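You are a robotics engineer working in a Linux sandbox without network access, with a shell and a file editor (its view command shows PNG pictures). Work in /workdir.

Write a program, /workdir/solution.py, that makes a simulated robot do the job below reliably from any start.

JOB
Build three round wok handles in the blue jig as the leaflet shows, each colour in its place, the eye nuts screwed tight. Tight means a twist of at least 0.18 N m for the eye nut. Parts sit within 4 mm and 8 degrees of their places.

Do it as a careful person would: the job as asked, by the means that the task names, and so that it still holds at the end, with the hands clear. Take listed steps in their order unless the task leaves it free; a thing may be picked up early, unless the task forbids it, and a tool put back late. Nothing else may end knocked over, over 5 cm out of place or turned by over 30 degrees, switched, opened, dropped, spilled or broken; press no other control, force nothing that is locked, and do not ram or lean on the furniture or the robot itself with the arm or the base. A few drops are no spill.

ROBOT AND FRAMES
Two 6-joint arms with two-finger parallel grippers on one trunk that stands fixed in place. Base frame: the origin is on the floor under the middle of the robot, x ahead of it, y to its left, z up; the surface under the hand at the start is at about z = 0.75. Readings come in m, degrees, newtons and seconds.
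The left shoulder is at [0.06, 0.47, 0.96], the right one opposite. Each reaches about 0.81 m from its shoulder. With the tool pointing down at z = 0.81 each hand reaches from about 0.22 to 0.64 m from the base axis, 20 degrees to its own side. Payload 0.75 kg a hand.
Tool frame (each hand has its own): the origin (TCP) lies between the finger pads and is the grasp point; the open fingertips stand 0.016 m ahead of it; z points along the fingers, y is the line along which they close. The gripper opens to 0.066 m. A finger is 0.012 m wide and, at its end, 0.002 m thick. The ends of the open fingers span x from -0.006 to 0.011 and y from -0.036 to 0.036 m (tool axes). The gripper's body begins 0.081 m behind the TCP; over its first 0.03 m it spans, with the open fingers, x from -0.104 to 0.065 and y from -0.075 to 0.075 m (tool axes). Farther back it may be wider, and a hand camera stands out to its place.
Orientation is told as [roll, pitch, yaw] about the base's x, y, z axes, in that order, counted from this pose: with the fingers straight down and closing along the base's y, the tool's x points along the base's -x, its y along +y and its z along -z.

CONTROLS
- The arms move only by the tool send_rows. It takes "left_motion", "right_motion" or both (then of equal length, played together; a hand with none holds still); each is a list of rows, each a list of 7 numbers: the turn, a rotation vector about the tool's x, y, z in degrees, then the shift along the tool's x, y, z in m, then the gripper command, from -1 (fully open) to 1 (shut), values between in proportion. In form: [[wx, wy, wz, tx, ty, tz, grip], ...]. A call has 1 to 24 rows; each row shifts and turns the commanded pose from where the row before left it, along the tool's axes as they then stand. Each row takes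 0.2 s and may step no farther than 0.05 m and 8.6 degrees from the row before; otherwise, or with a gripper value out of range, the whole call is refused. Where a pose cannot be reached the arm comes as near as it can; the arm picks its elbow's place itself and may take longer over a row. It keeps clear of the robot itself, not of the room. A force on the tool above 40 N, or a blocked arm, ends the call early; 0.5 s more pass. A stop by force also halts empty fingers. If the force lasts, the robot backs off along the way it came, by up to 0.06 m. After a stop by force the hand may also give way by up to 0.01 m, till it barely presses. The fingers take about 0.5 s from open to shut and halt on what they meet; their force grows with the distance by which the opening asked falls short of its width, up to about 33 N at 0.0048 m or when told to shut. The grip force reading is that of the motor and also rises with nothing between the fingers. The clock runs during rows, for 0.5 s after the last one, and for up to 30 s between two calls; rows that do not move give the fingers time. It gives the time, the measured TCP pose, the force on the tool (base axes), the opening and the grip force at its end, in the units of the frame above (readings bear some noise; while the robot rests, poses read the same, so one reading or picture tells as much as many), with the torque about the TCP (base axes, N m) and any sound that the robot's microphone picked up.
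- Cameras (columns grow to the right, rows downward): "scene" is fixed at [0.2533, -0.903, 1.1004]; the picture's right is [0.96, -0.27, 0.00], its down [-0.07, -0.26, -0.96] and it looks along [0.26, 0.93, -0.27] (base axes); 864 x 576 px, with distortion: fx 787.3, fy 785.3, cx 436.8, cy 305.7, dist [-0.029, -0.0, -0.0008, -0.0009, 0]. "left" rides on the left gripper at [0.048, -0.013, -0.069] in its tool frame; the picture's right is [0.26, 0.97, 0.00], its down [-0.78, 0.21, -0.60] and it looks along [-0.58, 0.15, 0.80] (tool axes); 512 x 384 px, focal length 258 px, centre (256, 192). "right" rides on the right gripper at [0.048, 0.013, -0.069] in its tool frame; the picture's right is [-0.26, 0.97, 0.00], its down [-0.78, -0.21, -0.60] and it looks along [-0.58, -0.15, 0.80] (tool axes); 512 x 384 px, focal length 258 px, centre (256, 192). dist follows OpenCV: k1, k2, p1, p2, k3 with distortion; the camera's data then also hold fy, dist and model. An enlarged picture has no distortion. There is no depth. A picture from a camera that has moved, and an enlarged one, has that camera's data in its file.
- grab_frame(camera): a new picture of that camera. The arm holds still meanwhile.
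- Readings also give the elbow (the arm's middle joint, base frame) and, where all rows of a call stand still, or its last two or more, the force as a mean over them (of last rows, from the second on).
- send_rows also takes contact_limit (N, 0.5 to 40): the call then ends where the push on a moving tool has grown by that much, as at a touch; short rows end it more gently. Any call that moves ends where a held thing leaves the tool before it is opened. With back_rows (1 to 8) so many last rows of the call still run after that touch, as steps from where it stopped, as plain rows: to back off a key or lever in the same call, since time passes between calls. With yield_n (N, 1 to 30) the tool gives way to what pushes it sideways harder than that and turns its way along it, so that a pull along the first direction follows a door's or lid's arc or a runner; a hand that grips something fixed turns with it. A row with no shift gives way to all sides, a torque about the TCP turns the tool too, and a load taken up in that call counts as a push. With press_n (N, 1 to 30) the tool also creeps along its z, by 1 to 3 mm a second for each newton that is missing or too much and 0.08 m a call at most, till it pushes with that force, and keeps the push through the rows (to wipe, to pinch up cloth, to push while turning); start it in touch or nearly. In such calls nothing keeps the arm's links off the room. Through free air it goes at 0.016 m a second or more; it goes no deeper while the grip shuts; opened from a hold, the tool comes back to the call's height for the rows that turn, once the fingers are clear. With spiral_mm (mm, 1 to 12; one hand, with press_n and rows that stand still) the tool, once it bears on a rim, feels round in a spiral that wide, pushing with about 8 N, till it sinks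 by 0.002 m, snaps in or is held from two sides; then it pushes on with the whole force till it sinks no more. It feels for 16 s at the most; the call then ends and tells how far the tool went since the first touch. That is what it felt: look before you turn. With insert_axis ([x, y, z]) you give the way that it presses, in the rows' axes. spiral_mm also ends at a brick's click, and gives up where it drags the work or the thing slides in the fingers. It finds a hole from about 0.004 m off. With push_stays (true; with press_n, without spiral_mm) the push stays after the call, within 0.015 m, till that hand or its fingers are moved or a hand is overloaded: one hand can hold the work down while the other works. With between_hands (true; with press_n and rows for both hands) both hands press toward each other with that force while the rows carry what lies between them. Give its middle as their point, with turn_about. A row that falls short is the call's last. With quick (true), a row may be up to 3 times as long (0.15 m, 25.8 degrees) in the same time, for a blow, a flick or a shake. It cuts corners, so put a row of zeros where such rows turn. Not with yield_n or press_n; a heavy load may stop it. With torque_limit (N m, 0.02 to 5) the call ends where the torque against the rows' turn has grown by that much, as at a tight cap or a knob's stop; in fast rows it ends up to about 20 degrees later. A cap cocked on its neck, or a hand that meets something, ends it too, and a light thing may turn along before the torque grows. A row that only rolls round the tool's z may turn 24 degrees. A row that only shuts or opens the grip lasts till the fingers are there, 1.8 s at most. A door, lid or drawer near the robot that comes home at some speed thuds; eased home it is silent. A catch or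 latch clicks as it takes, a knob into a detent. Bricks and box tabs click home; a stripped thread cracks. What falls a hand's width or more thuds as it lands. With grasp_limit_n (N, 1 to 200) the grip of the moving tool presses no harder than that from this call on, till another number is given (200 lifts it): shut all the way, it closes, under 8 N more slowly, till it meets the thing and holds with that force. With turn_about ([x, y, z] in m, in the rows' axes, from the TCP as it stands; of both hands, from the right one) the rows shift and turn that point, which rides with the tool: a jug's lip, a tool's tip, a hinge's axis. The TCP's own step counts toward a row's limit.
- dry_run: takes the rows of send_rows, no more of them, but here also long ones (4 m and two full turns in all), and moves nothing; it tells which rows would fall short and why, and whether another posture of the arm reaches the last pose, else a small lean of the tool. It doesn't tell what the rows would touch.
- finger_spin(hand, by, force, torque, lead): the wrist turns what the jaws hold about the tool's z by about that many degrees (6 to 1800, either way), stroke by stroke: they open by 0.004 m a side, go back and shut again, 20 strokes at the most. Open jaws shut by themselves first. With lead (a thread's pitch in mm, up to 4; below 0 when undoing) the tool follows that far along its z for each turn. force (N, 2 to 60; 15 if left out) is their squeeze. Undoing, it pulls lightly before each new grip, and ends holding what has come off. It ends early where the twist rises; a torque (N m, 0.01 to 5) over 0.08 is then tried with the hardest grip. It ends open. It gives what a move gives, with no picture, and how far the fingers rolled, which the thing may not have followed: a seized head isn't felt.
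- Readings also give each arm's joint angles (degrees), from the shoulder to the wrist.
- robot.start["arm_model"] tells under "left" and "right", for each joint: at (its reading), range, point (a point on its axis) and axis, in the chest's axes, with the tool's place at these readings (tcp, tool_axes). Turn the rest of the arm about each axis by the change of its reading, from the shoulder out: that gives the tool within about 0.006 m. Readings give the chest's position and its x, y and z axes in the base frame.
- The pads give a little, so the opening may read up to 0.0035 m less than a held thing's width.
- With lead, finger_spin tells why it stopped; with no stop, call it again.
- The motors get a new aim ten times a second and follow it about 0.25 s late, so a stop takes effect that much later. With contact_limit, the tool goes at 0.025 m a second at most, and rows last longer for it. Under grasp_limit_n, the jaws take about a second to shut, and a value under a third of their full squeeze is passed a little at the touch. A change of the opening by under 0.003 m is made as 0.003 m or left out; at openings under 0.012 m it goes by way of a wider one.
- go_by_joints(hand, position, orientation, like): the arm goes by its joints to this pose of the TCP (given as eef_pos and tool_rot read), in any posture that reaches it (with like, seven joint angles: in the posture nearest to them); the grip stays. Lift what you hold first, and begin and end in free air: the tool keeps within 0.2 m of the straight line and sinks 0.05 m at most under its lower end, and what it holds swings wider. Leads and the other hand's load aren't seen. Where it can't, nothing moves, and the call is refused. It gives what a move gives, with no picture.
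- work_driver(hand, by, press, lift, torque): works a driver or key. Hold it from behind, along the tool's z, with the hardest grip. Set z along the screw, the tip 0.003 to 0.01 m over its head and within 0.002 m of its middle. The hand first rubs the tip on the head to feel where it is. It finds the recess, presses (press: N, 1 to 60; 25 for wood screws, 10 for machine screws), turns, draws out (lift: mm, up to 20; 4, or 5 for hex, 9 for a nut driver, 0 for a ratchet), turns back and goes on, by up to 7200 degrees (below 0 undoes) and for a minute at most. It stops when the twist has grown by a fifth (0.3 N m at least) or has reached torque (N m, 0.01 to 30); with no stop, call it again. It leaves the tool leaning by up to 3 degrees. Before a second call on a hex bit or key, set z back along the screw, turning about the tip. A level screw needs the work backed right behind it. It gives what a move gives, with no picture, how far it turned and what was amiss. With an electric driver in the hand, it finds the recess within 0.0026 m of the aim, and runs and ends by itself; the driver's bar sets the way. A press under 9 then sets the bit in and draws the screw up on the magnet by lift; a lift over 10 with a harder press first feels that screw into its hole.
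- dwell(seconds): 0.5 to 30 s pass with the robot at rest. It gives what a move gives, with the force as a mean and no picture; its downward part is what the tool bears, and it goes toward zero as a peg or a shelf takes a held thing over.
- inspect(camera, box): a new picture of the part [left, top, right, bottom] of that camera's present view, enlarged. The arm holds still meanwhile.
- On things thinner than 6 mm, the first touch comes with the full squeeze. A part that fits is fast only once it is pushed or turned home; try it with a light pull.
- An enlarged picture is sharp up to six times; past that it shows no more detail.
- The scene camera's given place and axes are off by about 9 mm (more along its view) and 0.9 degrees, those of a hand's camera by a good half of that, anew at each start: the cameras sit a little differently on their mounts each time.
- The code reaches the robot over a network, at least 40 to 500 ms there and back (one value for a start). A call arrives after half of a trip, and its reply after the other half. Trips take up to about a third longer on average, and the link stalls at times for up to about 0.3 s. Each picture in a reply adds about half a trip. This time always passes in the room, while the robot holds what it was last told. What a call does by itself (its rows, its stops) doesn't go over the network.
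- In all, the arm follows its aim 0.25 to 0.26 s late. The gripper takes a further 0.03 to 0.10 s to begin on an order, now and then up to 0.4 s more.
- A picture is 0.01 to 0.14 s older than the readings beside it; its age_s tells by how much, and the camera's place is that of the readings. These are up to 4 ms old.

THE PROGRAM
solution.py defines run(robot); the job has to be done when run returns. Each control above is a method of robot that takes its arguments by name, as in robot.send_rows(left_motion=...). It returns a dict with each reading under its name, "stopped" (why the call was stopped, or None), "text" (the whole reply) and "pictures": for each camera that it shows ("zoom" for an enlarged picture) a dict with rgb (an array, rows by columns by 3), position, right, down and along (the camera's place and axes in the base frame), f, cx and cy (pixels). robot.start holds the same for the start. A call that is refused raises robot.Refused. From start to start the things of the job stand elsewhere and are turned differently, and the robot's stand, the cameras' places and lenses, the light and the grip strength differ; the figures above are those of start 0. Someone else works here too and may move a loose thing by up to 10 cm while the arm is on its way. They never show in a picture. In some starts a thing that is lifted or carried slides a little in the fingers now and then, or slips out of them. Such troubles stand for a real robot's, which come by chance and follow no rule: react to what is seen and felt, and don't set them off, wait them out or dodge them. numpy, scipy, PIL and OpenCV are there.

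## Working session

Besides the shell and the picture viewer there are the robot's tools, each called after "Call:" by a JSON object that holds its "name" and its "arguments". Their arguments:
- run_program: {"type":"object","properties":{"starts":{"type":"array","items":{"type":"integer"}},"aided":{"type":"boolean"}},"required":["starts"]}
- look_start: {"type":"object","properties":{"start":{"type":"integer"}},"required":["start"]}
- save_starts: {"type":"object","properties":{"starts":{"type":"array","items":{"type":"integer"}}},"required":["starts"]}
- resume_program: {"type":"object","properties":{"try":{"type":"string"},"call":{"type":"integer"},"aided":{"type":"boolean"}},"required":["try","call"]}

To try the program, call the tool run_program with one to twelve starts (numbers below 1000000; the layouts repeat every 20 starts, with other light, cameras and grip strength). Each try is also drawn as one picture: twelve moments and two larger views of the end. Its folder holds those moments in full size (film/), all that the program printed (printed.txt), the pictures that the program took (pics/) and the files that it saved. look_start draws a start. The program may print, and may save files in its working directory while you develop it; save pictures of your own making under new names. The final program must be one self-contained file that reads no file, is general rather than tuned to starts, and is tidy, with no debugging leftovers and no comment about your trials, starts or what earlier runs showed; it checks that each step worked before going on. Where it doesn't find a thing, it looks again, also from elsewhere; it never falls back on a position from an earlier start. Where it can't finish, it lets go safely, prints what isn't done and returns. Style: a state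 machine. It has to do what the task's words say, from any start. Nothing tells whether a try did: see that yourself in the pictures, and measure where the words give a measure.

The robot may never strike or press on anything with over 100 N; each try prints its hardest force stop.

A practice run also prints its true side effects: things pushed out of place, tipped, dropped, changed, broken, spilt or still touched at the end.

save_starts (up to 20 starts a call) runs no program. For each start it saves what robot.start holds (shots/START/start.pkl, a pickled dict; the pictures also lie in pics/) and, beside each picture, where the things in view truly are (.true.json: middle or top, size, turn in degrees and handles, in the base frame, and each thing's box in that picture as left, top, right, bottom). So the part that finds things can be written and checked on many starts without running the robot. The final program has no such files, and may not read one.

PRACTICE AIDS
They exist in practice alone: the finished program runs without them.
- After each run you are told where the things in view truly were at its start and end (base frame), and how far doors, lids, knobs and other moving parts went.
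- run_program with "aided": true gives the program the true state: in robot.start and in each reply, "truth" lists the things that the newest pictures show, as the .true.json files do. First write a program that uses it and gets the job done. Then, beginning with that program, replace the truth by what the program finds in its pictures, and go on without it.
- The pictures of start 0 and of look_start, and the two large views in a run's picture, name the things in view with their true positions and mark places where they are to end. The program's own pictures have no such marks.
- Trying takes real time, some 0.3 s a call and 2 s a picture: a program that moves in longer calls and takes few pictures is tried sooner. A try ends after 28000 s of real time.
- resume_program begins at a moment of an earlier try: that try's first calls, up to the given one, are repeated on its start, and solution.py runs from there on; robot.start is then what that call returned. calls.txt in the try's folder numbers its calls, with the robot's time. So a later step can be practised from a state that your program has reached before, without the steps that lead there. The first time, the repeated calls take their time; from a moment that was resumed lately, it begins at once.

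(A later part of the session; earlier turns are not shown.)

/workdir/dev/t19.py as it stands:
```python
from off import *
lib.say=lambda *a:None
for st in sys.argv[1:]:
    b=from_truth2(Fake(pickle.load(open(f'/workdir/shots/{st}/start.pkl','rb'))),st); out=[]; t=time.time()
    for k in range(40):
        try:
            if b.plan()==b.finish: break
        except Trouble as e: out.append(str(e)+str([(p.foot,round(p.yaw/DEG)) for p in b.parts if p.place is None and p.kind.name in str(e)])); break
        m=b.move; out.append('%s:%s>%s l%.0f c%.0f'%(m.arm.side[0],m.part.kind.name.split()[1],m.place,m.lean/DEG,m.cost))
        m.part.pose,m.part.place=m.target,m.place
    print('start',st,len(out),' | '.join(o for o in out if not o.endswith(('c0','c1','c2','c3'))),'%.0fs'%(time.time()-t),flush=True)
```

```bash
cd /workdir/dev; timeout 550 python3 t19.py 0 8 & timeout 550 python3 t19.py 2 12; wait
```

```text
start 0 22 l:rod>1 l38 c10 | l:guard>None l22 c8 | l:guard>1 l38 c5 | r:grip>2 l46 c4 | r:grip>0 l46 c7 | l:band>None l22 c8 | l:band>1 l38 c4 | r:end>0 l46 c6 | r:nut>1 l28 c4 | r:nut>None l8 c13 104s
start 2 22 l:rod>1 l38 c10 | l:guard>None l22 c8 | l:guard>1 l38 c4 | l:guard>0 l38 c10 | r:grip>0 l46 c7 | l:band>None l22 c8 | r:end>0 l46 c6 | r:nut>1 l28 c7 | r:nut>None l8 c14 111s
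start 8 23 l:rod>1 l38 c10 | l:guard>None l22 c8 | l:guard>1 l42 c5 | l:guard>0 l46 c12 | r:grip>0 l50 c8 | l:band>None l22 c8 | l:band>1 l38 c5 | r:end>0 l46 c6 | r:nut>1 l28 c5 | r:nut>None l8 c13 114s
start 12 24 r:band>None l30 c9 | l:rod>0 l38 c10 | l:rod>0 l38 c10 | l:guard>None l22 c8 | l:guard>None l22 c9 | r:grip>2 l42 c4 | l:band>None l22 c8 | r:nut>0 l24 c5 128s
```

Call:
{"name": "run_program", "arguments": {"starts": [14,15,16,17,18,19,21,22,23,25,28,32], "aided": true}}

```text
start 14: the program ran to its end; ended at 992 s after 371 calls; force stops 0; side effects: none; picture: runs/024_start14/film.png
truly, at the start (base frame, m): socket rod middle [0.623, 0.285, 0.834], turned -90.0 degrees; flame guard middle [0.545, 0.312, 0.756], turned -69.0 degrees; beech long grip middle [0.597, -0.273, 0.781], turned -86.0 degrees; red grip band middle [0.409, 0.102, 0.756], turned -78.0 degrees; green grip end middle [0.555, -0.384, 0.765], turned -76.0 degrees; socket rod middle [0.623, 0.225, 0.834], turned -90.0 degrees; flame guard middle [0.575, 0.09, 0.756], turned -98.0 degrees; green long grip middle [0.669, -0.332, 0.781], turned -92.0 degrees; white grip band middle [0.46, 0.288, 0.756], turned -66.0 degrees; black grip end middle [0.498, -0.279, 0.765], turned -113.0 degrees; socket rod middle [0.623, 0.165, 0.834], turned -90.0 degrees; flame guard middle [0.551, 0.157, 0.756], turned -61.0 degrees; black long grip middle [0.59, -0.155, 0.781], turned -76.0 degrees; yellow grip band middle [0.471, 0.171, 0.756], turned -125.0 degrees; beech grip end middle [0.618, -0.214, 0.765], turned -98.0 degrees; eye nut middle [0.43, -0.172, 0.77], turned -85.0 degrees
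truly, at the end (base frame, m): socket rod middle [0.498, -0.03, 0.836], turned -90.0 degrees; flame guard middle [0.545, 0.312, 0.756], turned -69.0 degrees; beech long grip middle [0.597, -0.273, 0.781], turned -86.0 degrees; red grip band middle [0.409, 0.102, 0.756], turned -78.0 degrees; green grip end middle [0.555, -0.384, 0.765], turned -76.0 degrees; socket rod middle [0.623, 0.225, 0.834], turned -90.0 degrees; green long grip middle [0.669, -0.332, 0.781], turned -92.0 degrees; black grip end middle [0.498, -0.279, 0.765], turned -113.0 degrees; socket rod middle [0.623, 0.165, 0.834], turned -90.0 degrees; flame guard middle [0.551, 0.157, 0.756], turned -61.0 degrees; black long grip middle [0.59, -0.155, 0.781], turned -76.0 degrees; yellow grip band middle [0.471, 0.171, 0.756], turned -125.0 degrees; beech grip end middle [0.618, -0.214, 0.765], turned -98.0 degrees; eye nut middle [0.43, -0.172, 0.77], turned -85.0 degrees; eye nut middle [0.442, -0.279, 0.77], turned -90.0 degrees; eye nut middle [0.463, -0.38, 0.77], turned -71.0 degrees

start 15: the program ran to its end; ended at 1294 s after 562 calls; force stops 0; side effects: none; picture: runs/024_start15/film.png
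truly, at the start (base frame, m): socket rod middle [0.623, 0.285, 0.834], turned -90.0 degrees; flame guard middle [0.532, 0.33, 0.756], turned -58.0 degrees; beech long grip middle [0.704, -0.266, 0.781], turned -55.0 degrees; red grip band middle [0.419, 0.168, 0.756], turned -80.0 degrees; green grip end middle [0.507, -0.371, 0.765], turned -100.0 degrees; socket rod middle [0.623, 0.225, 0.834], turned -90.0 degrees; flame guard middle [0.55, 0.259, 0.756], turned -103.0 degrees; green long grip middle [0.598, -0.371, 0.781], turned -108.0 degrees; white grip band middle [0.347, 0.268, 0.756], turned -78.0 degrees; black grip end middle [0.465, -0.294, 0.765], turned -65.0 degrees; socket rod middle [0.623, 0.165, 0.834], turned -90.0 degrees; flame guard middle [0.62, 0.084, 0.756], turned -103.0 degrees; black long grip middle [0.569, -0.12, 0.781], turned -89.0 degrees; yellow grip band middle [0.491, 0.243, 0.756], turned -97.0 degrees; beech grip end middle [0.538, -0.232, 0.765], turned -56.0 degrees; eye nut middle [0.329, -0.168, 0.77], turned -83.0 degrees
truly, at the end (base frame, m): socket rod middle [0.498, -0.115, 0.836], turned -90.0 degrees; flame guard middle [0.498, 0.055, 0.797], turned -83.0 degrees; beech long grip middle [0.704, -0.266, 0.781], turned -55.0 degrees; red grip band middle [0.419, 0.168, 0.756], turned -80.0 degrees; green grip end middle [0.507, -0.371, 0.765], turned -100.0 degrees; socket rod middle [0.498, -0.03, 0.836], turned -90.0 degrees; flame guard middle [0.498, -0.029, 0.797], turned -69.0 degrees; green long grip middle [0.598, -0.371, 0.781], turned -108.0 degrees; white grip band middle [0.347, 0.268, 0.756], turned -78.0 degrees; black grip end middle [0.465, -0.294, 0.765], turned -65.0 degrees; socket rod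 middle [0.498, 0.055, 0.836], turned -90.0 degrees; flame guard middle [0.498, -0.115, 0.797], turned 148.0 degrees; black long grip middle [0.254, -0.155, 0.765], turned -149.0 degrees; yellow grip band middle [0.491, 0.243, 0.756], turned -97.0 degrees; beech grip end middle [0.538, -0.232, 0.765], turned -56.0 degrees; eye nut middle [0.329, -0.168, 0.77], turned -83.0 degrees

start 16: the program ran to its end; ended at 1675 s after 820 calls; force stops 0; side effects: rg nut2 is still touched; picture: runs/024_start16/film.png
truly, at the start (base frame, m): socket rod middle [0.623, 0.285, 0.834], turned -90.0 degrees; flame guard middle [0.541, 0.309, 0.756], turned -75.0 degrees; beech long grip middle [0.636, -0.271, 0.781], turned -59.0 degrees; red grip band middle [0.43, 0.167, 0.756], turned -91.0 degrees; green grip end middle [0.402, -0.299, 0.765], turned -78.0 degrees; socket rod middle [0.623, 0.225, 0.834], turned -90.0 degrees; flame guard middle [0.555, 0.23, 0.756], turned -100.0 degrees; green long grip middle [0.713, -0.29, 0.781], turned -59.0 degrees; white grip band middle [0.461, 0.294, 0.756], turned -83.0 degrees; black grip end middle [0.456, -0.267, 0.765], turned -98.0 degrees; socket rod middle [0.623, 0.165, 0.834], turned -90.0 degrees; flame guard middle [0.616, 0.063, 0.756], turned -74.0 degrees; black long grip middle [0.653, -0.182, 0.781], turned -120.0 degrees; yellow grip band middle [0.505, 0.143, 0.756], turned -78.0 degrees; beech grip end middle [0.576, -0.083, 0.765], turned -51.0 degrees; eye nut middle [0.43, -0.136, 0.77], turned -83.0 degrees
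truly, at the end (base frame, m): socket rod middle [0.497, -0.109, 0.836], turned -90.0 degrees; flame guard middle [0.498, 0.055, 0.797], turned -99.0 degrees; beech long grip middle [0.498, 0.055, 0.834], turned -60.0 degrees; red grip band middle [0.497, 0.056, 0.871], turned -95.0 degrees; green grip end middle [0.497, 0.055, 0.892], turned 5.0 degrees; socket rod middle [0.498, -0.03, 0.836], turned -90.0 degrees; flame guard middle [0.498, -0.031, 0.797], turned -171.0 degrees; green long grip middle [0.498, -0.03, 0.834], turned -13.0 degrees; white grip band middle [0.498, -0.03, 0.871], turned -49.0 degrees; black grip end middle [0.498, -0.03, 0.892], turned -101.0 degrees; socket rod middle [0.498, 0.055, 0.836], turned -90.0 degrees; flame guard middle [0.497, -0.112, 0.798], turned -162.0 degrees; black long grip middle [0.497, -0.11, 0.834], turned -90.0 degrees; yellow grip band middle [0.496, -0.106, 0.871], turned 170.0 degrees; beech grip end middle [0.496, -0.104, 0.892], turned -31.0 degrees; eye nut middle [0.43, -0.136, 0.77], turned -83.0 degrees

start 17: the program ran to its end; ended at 2070 s after 924 calls; force stops 0; side effects: none; picture: runs/024_start17/film.png
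truly, at the start (base frame, m): socket rod middle [0.623, 0.285, 0.834], turned -90.0 degrees; flame guard middle [0.53, 0.329, 0.756], turned -94.0 degrees; beech long grip middle [0.618, -0.266, 0.781], turned -102.0 degrees; red grip band middle [0.444, 0.146, 0.756], turned -81.0 degrees; green grip end middle [0.479, -0.3, 0.765], turned -64.0 degrees; socket rod middle [0.623, 0.225, 0.834], turned -90.0 degrees; flame guard middle [0.537, 0.26, 0.756], turned -116.0 degrees; green long grip middle [0.545, -0.418, 0.781], turned -69.0 degrees; white grip band middle [0.462, 0.304, 0.756], turned -67.0 degrees; black grip end middle [0.435, -0.208, 0.765], turned -101.0 degrees; socket rod middle [0.623, 0.165, 0.834], turned -90.0 degrees; flame guard middle [0.577, 0.039, 0.756], turned -99.0 degrees; black long grip middle [0.579, -0.156, 0.781], turned -98.0 degrees; yellow grip band middle [0.549, 0.162, 0.756], turned -79.0 degrees; beech grip end middle [0.498, -0.198, 0.765], turned -77.0 degrees; eye nut middle [0.361, -0.147, 0.77], turned -69.0 degrees
truly, at the end (base frame, m): socket rod middle [0.498, -0.115, 0.836], turned -93.0 degrees; flame guard middle [0.497, 0.055, 0.797], turned -135.0 degrees; beech long grip middle [0.498, 0.055, 0.834], turned -44.0 degrees; red grip band middle [0.498, 0.055, 0.871], turned -66.0 degrees; green grip end middle [0.498, 0.056, 0.892], turned 24.0 degrees; socket rod middle [0.498, -0.03, 0.836], turned -93.0 degrees; flame guard middle [0.497, -0.03, 0.797], turned -130.0 degrees; green long grip middle [0.497, -0.03, 0.834], turned -18.0 degrees; white grip band middle [0.497, -0.03, 0.871], turned -51.0 degrees; black grip end middle [0.498, -0.03, 0.892], turned -63.0 degrees; socket rod middle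 [0.498, 0.055, 0.836], turned -90.0 degrees; flame guard middle [0.498, -0.114, 0.797], turned 180.0 degrees; black long grip middle [0.498, -0.114, 0.834], turned -120.0 degrees; yellow grip band middle [0.498, -0.114, 0.871], turned -140.0 degrees; beech grip end middle [0.498, -0.114, 0.892], turned -132.0 degrees; eye nut middle [0.498, -0.03, 0.927], turned -153.0 degrees

start 18: the program ran to its end; ended at 2048 s after 875 calls; force stops 0; side effects: none; picture: runs/024_start18/film.png
truly, at the start (base frame, m): socket rod middle [0.623, 0.285, 0.834], turned -90.0 degrees; flame guard middle [0.549, 0.299, 0.756], turned -68.0 degrees; beech long grip middle [0.605, -0.225, 0.781], turned -65.0 degrees; red grip band middle [0.354, 0.157, 0.756], turned -114.0 degrees; green grip end middle [0.441, -0.234, 0.765], turned -89.0 degrees; socket rod middle [0.623, 0.225, 0.834], turned -90.0 degrees; flame guard middle [0.528, 0.227, 0.756], turned -83.0 degrees; green long grip middle [0.664, -0.368, 0.781], turned -119.0 degrees; white grip band middle [0.338, 0.309, 0.756], turned -119.0 degrees; black grip end middle [0.594, -0.284, 0.765], turned -103.0 degrees; socket rod middle [0.623, 0.165, 0.834], turned -90.0 degrees; flame guard middle [0.532, 0.145, 0.756], turned -85.0 degrees; black long grip middle [0.609, -0.139, 0.781], turned -90.0 degrees; yellow grip band middle [0.445, 0.257, 0.756], turned -57.0 degrees; beech grip end middle [0.544, -0.236, 0.765], turned -86.0 degrees; eye nut middle [0.389, -0.099, 0.77], turned -52.0 degrees
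truly, at the end (base frame, m): socket rod middle [0.498, -0.115, 0.836], turned -90.0 degrees; flame guard middle [0.498, 0.055, 0.797], turned -93.0 degrees; beech long grip middle [0.498, 0.055, 0.834], turned -68.0 degrees; red grip band middle [0.498, 0.056, 0.871], turned -96.0 degrees; green grip end middle [0.498, 0.055, 0.892], turned -11.0 degrees; socket rod middle [0.498, -0.03, 0.836], turned -90.0 degrees; flame guard middle [0.498, -0.115, 0.797], turned -141.0 degrees; green long grip middle [0.498, -0.03, 0.834], turned -85.0 degrees; white grip band middle [0.498, -0.03, 0.871], turned 167.0 degrees; black grip end middle [0.498, -0.03, 0.892], turned -78.0 degrees; socket rod middle [0.498, 0.055, 0.836], turned -90.0 degrees; flame guard middle [0.498, -0.03, 0.797], turned -85.0 degrees; black long grip middle [0.498, -0.115, 0.834], turned -69.0 degrees; yellow grip band middle [0.497, -0.115, 0.871], turned -99.0 degrees; beech grip end middle [0.497, -0.115, 0.892], turned -72.0 degrees; eye nut middle [0.389, -0.099, 0.77], turned -52.0 degrees

start 19: the program ran to its end; ended at 2159 s after 1034 calls; force stops 0; side effects: rg nut0 is still touched; picture: runs/024_start19/film.png
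truly, at the start (base frame, m): socket rod middle [0.623, 0.285, 0.834], turned -90.0 degrees; flame guard middle [0.549, 0.343, 0.756], turned -77.0 degrees; beech long grip middle [0.652, -0.287, 0.781], turned -78.0 degrees; red grip band middle [0.375, 0.067, 0.756], turned -75.0 degrees; green grip end middle [0.395, -0.364, 0.765], turned -97.0 degrees; socket rod middle [0.623, 0.225, 0.834], turned -90.0 degrees; flame guard middle [0.552, 0.226, 0.756], turned -79.0 degrees; green long grip middle [0.711, -0.297, 0.781], turned -111.0 degrees; white grip band middle [0.406, 0.319, 0.756], turned -88.0 degrees; black grip end middle [0.538, -0.312, 0.765], turned -80.0 degrees; socket rod middle [0.623, 0.165, 0.834], turned -90.0 degrees; flame guard middle [0.513, 0.165, 0.756], turned -89.0 degrees; black long grip middle [0.594, -0.229, 0.781], turned -69.0 degrees; yellow grip band middle [0.495, 0.266, 0.756], turned -84.0 degrees; beech grip end middle [0.598, -0.171, 0.765], turned -58.0 degrees; eye nut middle [0.389, -0.086, 0.77], turned -53.0 degrees
truly, at the end (base frame, m): socket rod middle [0.498, -0.115, 0.836], turned -94.0 degrees; flame guard middle [0.499, -0.03, 0.797], turned -93.0 degrees; beech long grip middle [0.502, 0.058, 0.834], turned -44.0 degrees; red grip band middle [0.505, 0.06, 0.871], turned -65.0 degrees; green grip end middle [0.506, 0.061, 0.892], turned -5.0 degrees; socket rod middle [0.498, -0.03, 0.836], turned -92.0 degrees; flame guard middle [0.498, -0.115, 0.797], turned -140.0 degrees; green long grip middle [0.499, -0.03, 0.834], turned -44.0 degrees; white grip band middle [0.499, -0.03, 0.871], turned -44.0 degrees; black grip end middle [0.499, -0.03, 0.892], turned -61.0 degrees; socket rod middle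 [0.503, 0.059, 0.836], turned -90.0 degrees; flame guard middle [0.5, 0.057, 0.798], turned -99.0 degrees; black long grip middle [0.498, -0.115, 0.834], turned -54.0 degrees; yellow grip band middle [0.498, -0.115, 0.871], turned -145.0 degrees; beech grip end middle [0.498, -0.115, 0.892], turned -23.0 degrees; eye nut middle [0.509, 0.063, 0.927], turned -58.0 degrees

start 21: the program ran to its end; ended at 2110 s after 994 calls; force stops 0; side effects: rg nut0 is still touched; picture: runs/024_start21/film.png
truly, at the start (base frame, m): socket rod middle [0.623, 0.285, 0.834], turned -90.0 degrees; flame guard middle [0.523, 0.326, 0.756], turned -93.0 degrees; beech long grip middle [0.652, -0.3, 0.781], turned -79.0 degrees; red grip band middle [0.368, 0.03, 0.756], turned -89.0 degrees; green grip end middle [0.603, -0.221, 0.765], turned -62.0 degrees; socket rod middle [0.623, 0.225, 0.834], turned -90.0 degrees; flame guard middle [0.538, 0.223, 0.756], turned -104.0 degrees; green long grip middle [0.506, -0.414, 0.781], turned -99.0 degrees; white grip band middle [0.343, 0.312, 0.756], turned -94.0 degrees; black grip end middle [0.495, -0.314, 0.765], turned -102.0 degrees; socket rod middle [0.623, 0.165, 0.834], turned -90.0 degrees; flame guard middle [0.583, 0.039, 0.756], turned -62.0 degrees; black long grip middle [0.616, -0.147, 0.781], turned -89.0 degrees; yellow grip band middle [0.391, 0.19, 0.756], turned -104.0 degrees; beech grip end middle [0.541, -0.215, 0.765], turned -85.0 degrees; eye nut middle [0.413, -0.214, 0.77], turned -77.0 degrees
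truly, at the end (base frame, m): socket rod middle [0.498, -0.115, 0.836], turned -92.0 degrees; flame guard middle [0.498, -0.115, 0.797], turned -156.0 degrees; beech long grip middle [0.498, 0.055, 0.834], turned -28.0 degrees; red grip band middle [0.498, 0.055, 0.871], turned -78.0 degrees; green grip end middle [0.498, 0.055, 0.892], turned -66.0 degrees; socket rod middle [0.494, -0.026, 0.836], turned -90.0 degrees; flame guard middle [0.497, -0.028, 0.798], turned -95.0 degrees; green long grip middle [0.495, -0.026, 0.834], turned -25.0 degrees; white grip band middle [0.493, -0.024, 0.871], turned -160.0 degrees; black grip end middle [0.492, -0.022, 0.892], turned -101.0 degrees; socket rod middle [0.498, 0.055, 0.836], turned -90.0 degrees; flame guard middle [0.498, 0.055, 0.797], turned -64.0 degrees; black long grip middle [0.498, -0.115, 0.834], turned -97.0 degrees; yellow grip band middle [0.498, -0.115, 0.871], turned -133.0 degrees; beech grip end middle [0.498, -0.115, 0.892], turned -89.0 degrees; eye nut middle [0.49, -0.02, 0.927], turned -142.0 degrees

start 22: the program ran to its end; ended at 1858 s after 912 calls; force stops 2, the hardest at 40 N; side effects: rg nut0 is still touched; picture: runs/024_start22/film.png
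truly, at the start (base frame, m): socket rod middle [0.623, 0.285, 0.834], turned -90.0 degrees; flame guard middle [0.554, 0.341, 0.756], turned -87.0 degrees; beech long grip middle [0.597, -0.297, 0.781], turned -122.0 degrees; red grip band middle [0.355, 0.055, 0.756], turned -101.0 degrees; green grip end middle [0.413, -0.387, 0.765], turned -61.0 degrees; socket rod middle [0.623, 0.225, 0.834], turned -90.0 degrees; flame guard middle [0.537, 0.258, 0.756], turned -103.0 degrees; green long grip middle [0.627, -0.4, 0.781], turned -78.0 degrees; white grip band middle [0.466, 0.291, 0.756], turned -77.0 degrees; black grip end middle [0.534, -0.301, 0.765], turned -69.0 degrees; socket rod middle [0.623, 0.165, 0.834], turned -90.0 degrees; flame guard middle [0.605, 0.05, 0.756], turned -117.0 degrees; black long grip middle [0.632, -0.204, 0.781], turned -80.0 degrees; yellow grip band middle [0.443, 0.144, 0.756], turned -107.0 degrees; beech grip end middle [0.427, -0.113, 0.765], turned -81.0 degrees; eye nut middle [0.363, -0.177, 0.77], turned -57.0 degrees
truly, at the end (base frame, m): socket rod middle [0.498, -0.115, 0.836], turned -92.0 degrees; flame guard middle [0.498, 0.055, 0.797], turned -115.0 degrees; beech long grip middle [0.497, 0.055, 0.834], turned -45.0 degrees; red grip band middle [0.498, 0.055, 0.871], turned -89.0 degrees; green grip end middle [0.498, 0.055, 0.892], turned 37.0 degrees; socket rod middle [0.495, -0.025, 0.836], turned -90.0 degrees; flame guard middle [0.497, -0.028, 0.798], turned -171.0 degrees; green long grip middle [0.495, -0.026, 0.834], turned -41.0 degrees; white grip band middle [0.494, -0.023, 0.871], turned -58.0 degrees; black grip end middle [0.493, -0.021, 0.892], turned -26.0 degrees; socket rod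 middle [0.498, 0.055, 0.836], turned -90.0 degrees; flame guard middle [0.498, -0.115, 0.797], turned 163.0 degrees; black long grip middle [0.498, -0.115, 0.834], turned -72.0 degrees; yellow grip band middle [0.498, -0.115, 0.871], turned -155.0 degrees; beech grip end middle [0.498, -0.115, 0.892], turned -87.0 degrees; eye nut middle [0.491, -0.019, 0.927], turned -154.0 degrees

start 23: the program ran to its end; ended at 1879 s after 928 calls; force stops 0; side effects: none; picture: runs/024_start23/film.png
truly, at the start (base frame, m): socket rod middle [0.623, 0.285, 0.834], turned -90.0 degrees; flame guard middle [0.539, 0.294, 0.756], turned -74.0 degrees; beech long grip middle [0.625, -0.273, 0.781], turned -105.0 degrees; red grip band middle [0.337, 0.032, 0.756], turned -119.0 degrees; green grip end middle [0.628, -0.345, 0.765], turned -87.0 degrees; socket rod middle [0.623, 0.225, 0.834], turned -90.0 degrees; flame guard middle [0.534, 0.217, 0.756], turned -93.0 degrees; green long grip middle [0.545, -0.413, 0.781], turned -87.0 degrees; white grip band middle [0.332, 0.273, 0.756], turned -89.0 degrees; black grip end middle [0.557, -0.332, 0.765], turned -85.0 degrees; socket rod middle [0.623, 0.165, 0.834], turned -90.0 degrees; flame guard middle [0.424, 0.089, 0.756], turned -79.0 degrees; black long grip middle [0.593, -0.154, 0.781], turned -112.0 degrees; yellow grip band middle [0.463, 0.192, 0.756], turned -85.0 degrees; beech grip end middle [0.405, -0.252, 0.765], turned -112.0 degrees; eye nut middle [0.326, -0.196, 0.77], turned -68.0 degrees
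truly, at the end (base frame, m): socket rod middle [0.498, -0.115, 0.836], turned -93.0 degrees; flame guard middle [0.497, 0.055, 0.797], turned -92.0 degrees; beech long grip middle [0.498, 0.055, 0.834], turned -55.0 degrees; red grip band middle [0.497, 0.055, 0.871], turned -99.0 degrees; green grip end middle [0.497, 0.055, 0.892], turned -17.0 degrees; socket rod middle [0.498, -0.03, 0.836], turned -91.0 degrees; flame guard middle [0.498, -0.031, 0.797], turned -91.0 degrees; green long grip middle [0.498, -0.03, 0.834], turned -10.0 degrees; white grip band middle [0.498, -0.031, 0.871], turned -32.0 degrees; black grip end middle [0.498, -0.031, 0.892], turned -45.0 degrees; socket rod middle [0.498, 0.055, 0.836], turned -91.0 degrees; flame guard middle [0.498, -0.115, 0.797], turned -107.0 degrees; black long grip middle [0.498, -0.115, 0.834], turned -127.0 degrees; yellow grip band middle [0.498, -0.115, 0.871], turned -143.0 degrees; beech grip end middle [0.498, -0.115, 0.892], turned -113.0 degrees; eye nut middle [0.498, -0.03, 0.927], turned 158.0 degrees

start 25: the program ran to its end; ended at 1491 s after 785 calls; force stops 0; side effects: rg nut0 is still touched; picture: runs/024_start25/film.png
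truly, at the start (base frame, m): socket rod middle [0.623, 0.285, 0.834], turned -90.0 degrees; flame guard middle [0.406, 0.245, 0.756], turned -115.0 degrees; beech long grip middle [0.587, -0.261, 0.781], turned -121.0 degrees; red grip band middle [0.368, 0.021, 0.756], turned -95.0 degrees; green grip end middle [0.516, -0.371, 0.765], turned -55.0 degrees; socket rod middle [0.623, 0.225, 0.834], turned -90.0 degrees; flame guard middle [0.543, 0.241, 0.756], turned -117.0 degrees; green long grip middle [0.709, -0.321, 0.781], turned -64.0 degrees; white grip band middle [0.45, 0.338, 0.756], turned -72.0 degrees; black grip end middle [0.456, -0.31, 0.765], turned -67.0 degrees; socket rod middle [0.623, 0.165, 0.834], turned -90.0 degrees; flame guard middle [0.401, 0.141, 0.756], turned -89.0 degrees; black long grip middle [0.642, -0.201, 0.781], turned -124.0 degrees; yellow grip band middle [0.544, 0.159, 0.756], turned -125.0 degrees; beech grip end middle [0.489, -0.236, 0.765], turned -98.0 degrees; eye nut middle [0.378, -0.152, 0.77], turned -124.0 degrees
truly, at the end (base frame, m): socket rod middle [0.493, -0.112, 0.836], turned -90.0 degrees; flame guard middle [0.498, 0.056, 0.797], turned -96.0 degrees; beech long grip middle [0.499, 0.055, 0.834], turned -123.0 degrees; red grip band middle [0.498, 0.055, 0.871], turned -77.0 degrees; green grip end middle [0.498, 0.055, 0.892], turned 26.0 degrees; socket rod middle [0.498, -0.03, 0.836], turned -89.0 degrees; flame guard middle [0.498, -0.029, 0.797], turned -130.0 degrees; green long grip middle [0.498, -0.029, 0.834], turned -16.0 degrees; white grip band middle [0.498, -0.03, 0.871], turned -44.0 degrees; black grip end middle [0.498, -0.031, 0.892], turned -74.0 degrees; socket rod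 middle [0.498, 0.055, 0.836], turned -90.0 degrees; flame guard middle [0.496, -0.113, 0.797], turned -116.0 degrees; black long grip middle [0.493, -0.112, 0.834], turned -116.0 degrees; yellow grip band middle [0.491, -0.111, 0.871], turned 177.0 degrees; beech grip end middle [0.49, -0.11, 0.892], turned -94.0 degrees; eye nut middle [0.487, -0.109, 0.927], turned -171.0 degrees

start 28: the program ran to its end; ended at 2049 s after 924 calls; force stops 0; side effects: rg nut2 is still touched; picture: runs/024_start28/film.png
truly, at the start (base frame, m): socket rod middle [0.623, 0.285, 0.834], turned -90.0 degrees; flame guard middle [0.532, 0.32, 0.756], turned -68.0 degrees; beech long grip middle [0.737, -0.236, 0.781], turned -95.0 degrees; red grip band middle [0.548, 0.159, 0.756], turned -69.0 degrees; green grip end middle [0.459, -0.343, 0.765], turned -100.0 degrees; socket rod middle [0.623, 0.225, 0.834], turned -90.0 degrees; flame guard middle [0.534, 0.232, 0.756], turned -76.0 degrees; green long grip middle [0.628, -0.377, 0.781], turned -59.0 degrees; white grip band middle [0.394, 0.249, 0.756], turned -51.0 degrees; black grip end middle [0.602, -0.316, 0.765], turned -95.0 degrees; socket rod middle [0.623, 0.165, 0.834], turned -90.0 degrees; flame guard middle [0.647, 0.095, 0.756], turned -74.0 degrees; black long grip middle [0.617, -0.204, 0.781], turned -116.0 degrees; yellow grip band middle [0.417, 0.196, 0.756], turned -88.0 degrees; beech grip end middle [0.593, -0.141, 0.765], turned -61.0 degrees; eye nut middle [0.35, -0.206, 0.77], turned -117.0 degrees
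truly, at the end (base frame, m): flame guard middle [0.497, -0.027, 0.798], turned -41.0 degrees; beech long grip middle [0.498, 0.055, 0.834], turned -90.0 degrees; red grip band middle [0.498, 0.055, 0.871], turned -79.0 degrees; green grip end middle [0.498, 0.055, 0.892], turned -129.0 degrees; flame guard middle [0.498, -0.115, 0.797], turned -142.0 degrees; green long grip middle [0.495, -0.025, 0.834], turned -5.0 degrees; white grip band middle [0.493, -0.022, 0.871], turned -5.0 degrees; black grip end middle [0.492, -0.021, 0.892], turned -64.0 degrees; socket rod middle [0.498, 0.055, 0.836], turned -90.0 degrees; flame guard middle [0.498, 0.055, 0.797], turned -81.0 degrees; beech grip end middle [0.499, -0.115, 0.892], turned -38.0 degrees; eye nut middle [0.498, -0.115, 0.927], turned -167.0 degrees; eye nut middle [0.338, -0.26, 0.77], turned -103.0 degrees; eye nut middle [0.49, -0.019, 0.927], turned -153.0 degrees; round handle leaflet middle [0.806, 0.117, 0.883], turned -96.0 degrees

start 32: the program ran to its end; ended at 2012 s after 931 calls; force stops 0; side effects: none; picture: runs/024_start32/film.png
truly, at the start (base frame, m): socket rod middle [0.623, 0.185, 0.834], turned -90.0 degrees; flame guard middle [0.54, 0.193, 0.756], turned -60.0 degrees; beech long grip middle [0.72, -0.335, 0.781], turned -85.0 degrees; red grip band middle [0.571, -0.049, 0.756], turned -66.0 degrees; green grip end middle [0.599, -0.413, 0.765], turned -70.0 degrees; socket rod middle [0.623, 0.125, 0.834], turned -90.0 degrees; flame guard middle [0.546, 0.123, 0.756], turned -104.0 degrees; green long grip middle [0.633, -0.485, 0.781], turned -70.0 degrees; white grip band middle [0.46, 0.196, 0.756], turned -98.0 degrees; black grip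 end middle [0.459, -0.378, 0.765], turned -129.0 degrees; socket rod middle [0.623, 0.065, 0.834], turned -90.0 degrees; flame guard middle [0.552, 0.044, 0.756], turned -74.0 degrees; black long grip middle [0.727, -0.247, 0.781], turned -73.0 degrees; yellow grip band middle [0.418, -0.001, 0.756], turned -76.0 degrees; beech grip end middle [0.596, -0.34, 0.765], turned -112.0 degrees; eye nut middle [0.476, -0.299, 0.77], turned -71.0 degrees
truly, at the end (base frame, m): flame guard middle [0.498, -0.215, 0.797], turned -130.0 degrees; beech long grip middle [0.498, -0.045, 0.834], turned -39.0 degrees; red grip band middle [0.498, -0.045, 0.871], turned -45.0 degrees; green grip end middle [0.498, -0.045, 0.892], turned -31.0 degrees; socket rod middle [0.498, -0.13, 0.836], turned -92.0 degrees; flame guard middle [0.498, -0.13, 0.797], turned -146.0 degrees; green long grip middle [0.498, -0.129, 0.834], turned -17.0 degrees; white grip band middle [0.498, -0.129, 0.871], turned -169.0 degrees; black grip end middle [0.498, -0.129, 0.892], turned -94.0 degrees; socket rod middle [0.498, -0.045, 0.836], turned -94.0 degrees; flame guard middle [0.499, -0.045, 0.797], turned -69.0 degrees; black long grip middle [0.498, -0.215, 0.834], turned -68.0 degrees; yellow grip band middle [0.498, -0.215, 0.871], turned -91.0 degrees; beech grip end middle [0.498, -0.215, 0.892], turned -105.0 degrees; eye nut middle [0.498, -0.045, 0.927], turned -150.0 degrees; eye nut middle [0.498, -0.215, 0.927], turned -170.0 degrees
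```

```bash
cd /workdir; for d in runs/024_*; do echo "== $d $(grep FIRST $d/out.txt)"; grep -E "TROUBLE|STOP|HEARD|Error|entered False|\] end " $d/out.txt | grep -v "torque grew" | cut -c1-110 | awk '{k=$2$3$4$5$6$7$8; if (k!=p) print; p=k}' | head -14; done
```

```text
== runs/024_start14 [0] FIRST 60
[127] TROUBLE approach the steel socket rod is not where it was
[181] TROUBLE take_stock not in sight: steel socket rod
[371] end 952.2 102.570460376
== runs/024_start15 [0] FIRST 60
[319] STOP send_rows stopped in row 9 (right hand): the held thing left the tool; the commanded pose is now th
[319] HEARD : thud
[319] TROUBLE carry the black long grip is not in the fingers
[372] TROUBLE take_stock not in sight: black long grip
[562] end 1259.4 140.223045288
== runs/024_start16 [0] FIRST 0
[140]   entered False -1.7 [([0.497, -0.031, 0.856], -90.0, 2, [0.775, 0.936])]
[345]   entered False 2.3 [([0.5, -0.11, 0.946], -92.0, 0, [0.915, 0.978])]
[410] TROUBLE approach the yellow grip band is not where it was
[605]   entered False -3.8 [([0.43, -0.136, 0.77], -83.0, 0, [0.75, 0.79])]
[762] STOP send_rows stopped in row 2 (right hand): the held thing left the tool; the commanded pose is now th
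[774] STOP send_rows stopped in row 1 (right hand): the held thing left the tool; the commanded pose is now th
[789] TROUBLE screw the eye nut does not get tight
[820] end 1345.9 177.912731906
== runs/024_start17 [0] FIRST 0
[151]   entered False -1.9 [([0.498, -0.113, 0.855], -90.0, 3, [0.775, 0.936])]
[459] TROUBLE approach the red grip band is not where it was
[574]   entered False -6.0 [([0.361, -0.147, 0.77], -69.0, 0, [0.75, 0.79])]
[684]   entered False -4.4 [([0.497, -0.028, 0.934], -119.0, 6, [0.912, 0.956])]
[792] STOP send_rows stopped in row 3 (right hand): the held thing left the tool; the commanded pose is now th
[833] TROUBLE approach the chrome eye nut is not where it was
[924] end 2069.7 177.502426175
== runs/024_start18 [0] FIRST 60
[648] TROUBLE post_watcher the chrome eye nut does not go on
[660] TROUBLE approach the chrome eye nut is not where it was
[709] TROUBLE take_stock not in sight: chrome eye nut
[826] TROUBLE approach the chrome eye nut is not where it was
[875] TROUBLE take_stock not in sight: chrome eye nut
[875] end 2002.7 236.166748591
== runs/024_start19 [0] FIRST 0
[124]   entered False -0.4 [([0.5, -0.034, 0.856], -91.0, 1, [0.776, 0.936])]
[228] TROUBLE approach the steel flame guard is not where it was
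[268] STOP send_rows stopped in row 6 (right hand): the held thing left the tool; the commanded pose is now th
[268] TROUBLE grasp the steel flame guard is not in the fingers
[620]   entered False -4.2 [([0.389, -0.086, 0.77], -53.0, 0, [0.75, 0.79])]
[715]   entered False -4.1 [([0.389, -0.086, 0.77], -53.0, 0, [0.75, 0.79])]
[821]   entered False -4.8 [([0.5, 0.054, 0.933], -28.0, 1, [0.913, 0.954])]
[832] STOP send_rows stopped in row 2 (left hand): the held thing left the tool; the commanded pose is now the
[889] STOP send_rows stopped in row 3 (left hand): the held thing left the tool; the commanded pose is now the
[1010] TROUBLE screw the eye nut does not get tight
[1034] end 2158.7 264.386593811
== runs/024_start21 [0] FIRST 0
[128]   entered False -6.4 [([0.499, -0.031, 0.85], -90.0, 1, [0.77, 0.93])]
[207]   entered False -1.0 [([0.503, -0.031, 0.856], -90.0, 2, [0.776, 0.936])]
[219]   entered False -1.1 [([0.498, -0.028, 0.856], -90.0, 2, [0.776, 0.936])]
[282] STOP send_rows stopped in row 5 (left hand): the held thing left the tool; the commanded pose is now the
[282] TROUBLE grasp the steel flame guard is not in the fingers
[342] TROUBLE approach the steel flame guard is not where it was
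[469]   entered False -2.6 [([0.499, 0.056, 0.943], -27.0, 2, [0.912, 0.975])]
[638]   entered False 3.7 [([0.499, 0.057, 0.935], -66.0, 1, [0.92, 0.951])]
[672]   entered False -5.8 [([0.413, -0.214, 0.77], -77.0, 0, [0.75, 0.79])]
[770]   entered False -6.8 [([0.498, -0.027, 0.933], -118.0, 1, [0.913, 0.954])]
[790] STOP send_rows stopped in row 4 (right hand): the held thing left the tool; the commanded pose is now th
[837] STOP send_rows stopped in row 2 (right hand): the held thing left the tool; the commanded pose is now th
[855] STOP send_rows stopped in row 3 (right hand): the held thing left the tool; the commanded pose is now th
[970] TROUBLE screw the eye nut does not get tight
== runs/024_start22 [0] FIRST 0
[210]   entered False 0.3 [([0.504, 0.052, 0.856], -91.0, 2, [0.776, 0.936])]
[328] TROUBLE post_watcher the black long grip does not go on
[337] STOP send_rows stopped in row 3 (right hand): the force on the tool passed its limit at 40 N (the readin
[342] STOP send_rows stopped in row 5 (right hand): the force on the tool passed its limit at 40 N (the readin
[604]   entered False -5.4 [([0.363, -0.177, 0.77], -57.0, 0, [0.75, 0.79])]
[701]   entered False -5.2 [([0.498, -0.029, 0.933], -121.0, 1, [0.913, 0.953])]
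[882] TROUBLE screw the eye nut does not get tight
[912] end 1522.3 171.522171256
== runs/024_start23 [0] FIRST 0
[535]   entered False 4.0 [([0.326, -0.196, 0.77], -68.0, 0, [0.75, 0.79])]
[547]   entered False -2.2 [([0.326, -0.196, 0.77], -68.0, 0, [0.75, 0.79])]
[648]   entered False -3.8 [([0.498, -0.028, 0.933], -120.0, 1, [0.913, 0.954])]
[743] STOP send_rows stopped in row 2 (right hand): the held thing left the tool; the commanded pose is now th
[751] STOP send_rows stopped in row 3 (right hand): the held thing left the tool; the commanded pose is now th
[806]   entered False -5.0 [([0.498, -0.03, 0.927], 158.0, 0, [0.907, 0.947])]
[928] end 1874.3 171.987927155
== runs/024_start25 [0] FIRST 0
[536]   entered False -7.1 [([0.498, -0.113, 0.933], -125.0, 0, [0.913, 0.953])]
[613] STOP send_rows stopped in row 1 (right hand): the held thing left the tool; the commanded pose is now th
[749] TROUBLE screw the eye nut does not get tight
[785] end 1152.0 155.547268262
== runs/024_start28 [0] FIRST 60
[181]   entered False -2.6 [([0.499, -0.035, 0.856], -89.0, 2, [0.776, 0.936])]
[602]   entered False -3.4 [([0.499, -0.112, 0.933], -126.0, 1, [0.913, 0.954])]
[708]   entered False -3.4 [([0.498, -0.115, 0.927], -167.0, 0, [0.907, 0.947])]
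[786] STOP send_rows stopped in row 4 (right hand): the held thing left the tool; the commanded pose is now th
[797] STOP send_rows stopped in row 2 (right hand): the held thing left the tool; the commanded pose is now th
[888] TROUBLE screw the eye nut does not get tight
[924] end 1673.2 212.737409349
== runs/024_start32 [0] FIRST 0
[154]   entered False -2.1 [([0.502, -0.21, 0.856], -90.0, 3, [0.776, 0.937])]
[220]   entered False -2.6 [([0.501, -0.125, 0.856], -89.0, 2, [0.776, 0.936])]
[633]   entered False -4.2 [([0.476, -0.299, 0.77], -71.0, 0, [0.75, 0.79])]
[837]   entered False -7.4 [([0.501, -0.042, 0.933], -119.0, 2, [0.912, 0.954])]
[917] STOP send_rows stopped in row 2 (right hand): the held thing left the tool; the commanded pose is now th
[931] end 2007.7 224.918972326
```

```bash
cd /workdir; python3 - <<'EOF'
import re,glob
for d in sorted(glob.glob('runs/024_*')):
    out=[]
    for l in open(d+'/out.txt'):
        if m:=re.search(r'on tip: aside (\S+) sunk (\S+) (\S+) (\S+)',l): out.append('<%s,%s>'%(m[1],m[2]))
        elif m:=re.search(r'stroke (\d+) (\S+) (\S+)',l):
            if int(m[2])<170 and int(m[1])<18: out.append('s%s@%s'%(m[1],m[2]))
        elif m:=re.search(r'step (\S+) (\S+)',l):
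            if len(out)<60: out.append(m[2][1:] if m[2][0]=='0' else m[2])
        elif m:=re.search(r'approach (\w).*eye nut to (\d) lean (\d+)',l): out.append('\n   %s%s L%s'%(m[1],m[2],m[3]))
    print(d[-7:],' '.join(out)[:640])
EOF
awk -F'[][]' '$2>=701 && $2<=800' runs/024_start22/out.txt | cut -c1-110 | head -42
```

```text
start14 
start15 
start16 
   r2 L16 <-0.2,4.1> .04 .08 .15 .11 .12 .10 .03 .10 .09 .00
start17 
   r2 L16 <-0.5,4.2> s12@53 .48 <0.5,9.5> 
   r1 L28 <-0.2,2.4> .07 .29 .39 .38 .40 .40 .41 .45 <-0.2,9.0> 
   l0 L24 
   l0 L24 
   l0 L24 
   l0 L24 
   l0 L24 
   l0 L24
start18 
   r2 L16 
   r2 L16 
   r2 L16
start19 
   r2 L16 <0.4,3.8> s12@62 .64 <-0.4,9.0> 
   r1 L28 <-0.5,3.9> s13@63 .56 <-0.2,9.8> 
   l0 L28 <0.2,4.1> s11@157 .05 -0.10 -0.03 .05 .06 .04
start21 
   r2 L16 <-0.6,3.7> s12@71 .43 <-0.3,8.9> 
   r1 L28 <0.2,3.9> s2@169 .10 .03 .10 s13@162 -0.12 -0.01 -0.01 .00 s15@147 -0.04 -0.01 -0.07 .01 .06 .09 -0.02 .10
start22 
   r2 L16 <-0.7,3.9> s12@66 .26 .45 <-0.4,9.2> 
   r1 L28 <-0.1,4.0>
start23 
   r2 L16 <-0.0,-4.2> <-0.1,2.7> s12@68 .59 <-0.3,9.2> 
   r1 L28 <-0.2,4.0> s16@119 .36 .36 .42 .42 .42 <-0.4,8.7> 
   l0 L24 <0.4,4.0> .06 .10 .16 .28 .58 <0.3,9.4>
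start25 
   r2 L16 <-0.0,3.9> s12@76 .31 .23 .24 -0.02 .00 .09 -0.04 -0.08 .06 .02 s14@75 .24 .33 .33 .35 .32 .21 .18 .21 .10 .17 .30 .25 .10 .22 .19 .19 -0.00 -0.06 .03 .07 .02 .11 .08 .08 -0.05 -0.00 -0.01 .02 .04 .02
start28 
   r2 L16 <0.3,4.2> s13@64 .58 <0.7,9.4> 
   r1 L28 <0.0,3.9>
start32 
   r2 L8 <0.1,2.8> s12@60 .50 <-0.2,10.0> 
   r1 L12 <0.7,3.0> s12@58 .54 <0.2,9.7> 
   r0 L28 <-1.0,3.8> s14@15 .06 .09 .11 .37 .36 .42 .54 <-0.1,9.3>
[701]   entered False -5.2 [([0.498, -0.029, 0.933], -121.0, 1, [0.913, 0.953])]
[702]   on tip: aside -0.1 sunk 4.0 0.65 0.77
[702] start_thread
[706]   stroke 0 179 0.09 0.0079 [-1.77 -1.02 32.68]
[711]   wound back: phase -15 0.57 [ 0.02  1.02 -1.38]
[713]   stroke 1 179 0.03 0.0094 [ 1.33 -1.22 32.65]
[716]   wound back: phase -27 0.60 [ 0.09  0.95 -1.08]
[718]   stroke 2 179 0.06 0.0079 [ 2.41 -3.44 32.2 ]
[722]   wound back: phase 74 0.58 [ 0.36  1.09 -1.  ]
[725]   stroke 3 180 0.02 0.0079 [-0.86  1.03 30.16]
[728]   wound back: phase -9 0.59 [ 0.35  1.01 -1.  ]
[730]   stroke 4 179 0.13 0.0079 [-0.7   0.03 29.73]
[733]   wound back: phase -16 0.59 [-0.14  1.06 -0.63]
[735]   stroke 5 179 0.09 0.0086 [-0.66 -0.08 29.7 ]
[738]   wound back: phase -24 0.58 [ 0.48  1.61 -1.06]
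[740]   stroke 6 179 -0.00 0.0086 [ 0.09 -0.63 30.41]
[743]   wound back: phase -24 0.55 [ 0.47  1.46 -1.42]
[745]   stroke 7 179 0.15 0.0083 [-0.44  0.42 30.16]
[748]   wound back: phase 9 0.52 [ 0.73  1.71 -0.14]
[750]   stroke 8 180 0.03 0.009 [-0.69 -1.06 30.53]
[754]   wound back: phase -7 0.52 [ 0.43  2.15 -1.22]
[756]   stroke 9 179 0.03 0.009 [ 0.5  -0.41 28.13]
[759]   wound back: phase -24 0.57 [ 0.4   1.3  -1.03]
[761]   stroke 10 179 0.06 0.009 [-0.25 -0.39 28.57]
[764]   wound back: phase -24 0.58 [ 0.46  1.3  -1.04]
[766]   stroke 11 179 0.11 0.0086 [ 0.64 -0.73 28.87]
[769]   wound back: phase -24 0.56 [ 0.44  1.25 -1.71]
[771]   stroke 12 179 0.03 0.0094 [ 1.37 -0.89 28.84]
[774]   wound back: phase -27 0.59 [-0.34  0.67 -1.46]
[776]   stroke 13 179 0.08 0.0086 [ 1.15 -1.98 27.89]
[780]   wound back: phase 26 0.60 [-0.09  0.76 -1.76]
[783]   stroke 14 180 0.07 0.009 [ 0.55 -2.13 26.37]
[786]   wound back: phase 25 0.64 [ 0.21  0.78 -1.51]
[789]   stroke 15 179 0.04 0.0083 [ 0.16 -1.02 27.82]
[792]   wound back: phase 25 0.62 [ 0.24  0.76 -1.62]
[795]   stroke 16 180 0.04 0.0076 [ 0.47 -0.52 28.56]
[800]   wound back: phase 25 0.62 [ 0.34  0.76 -1.56]
```

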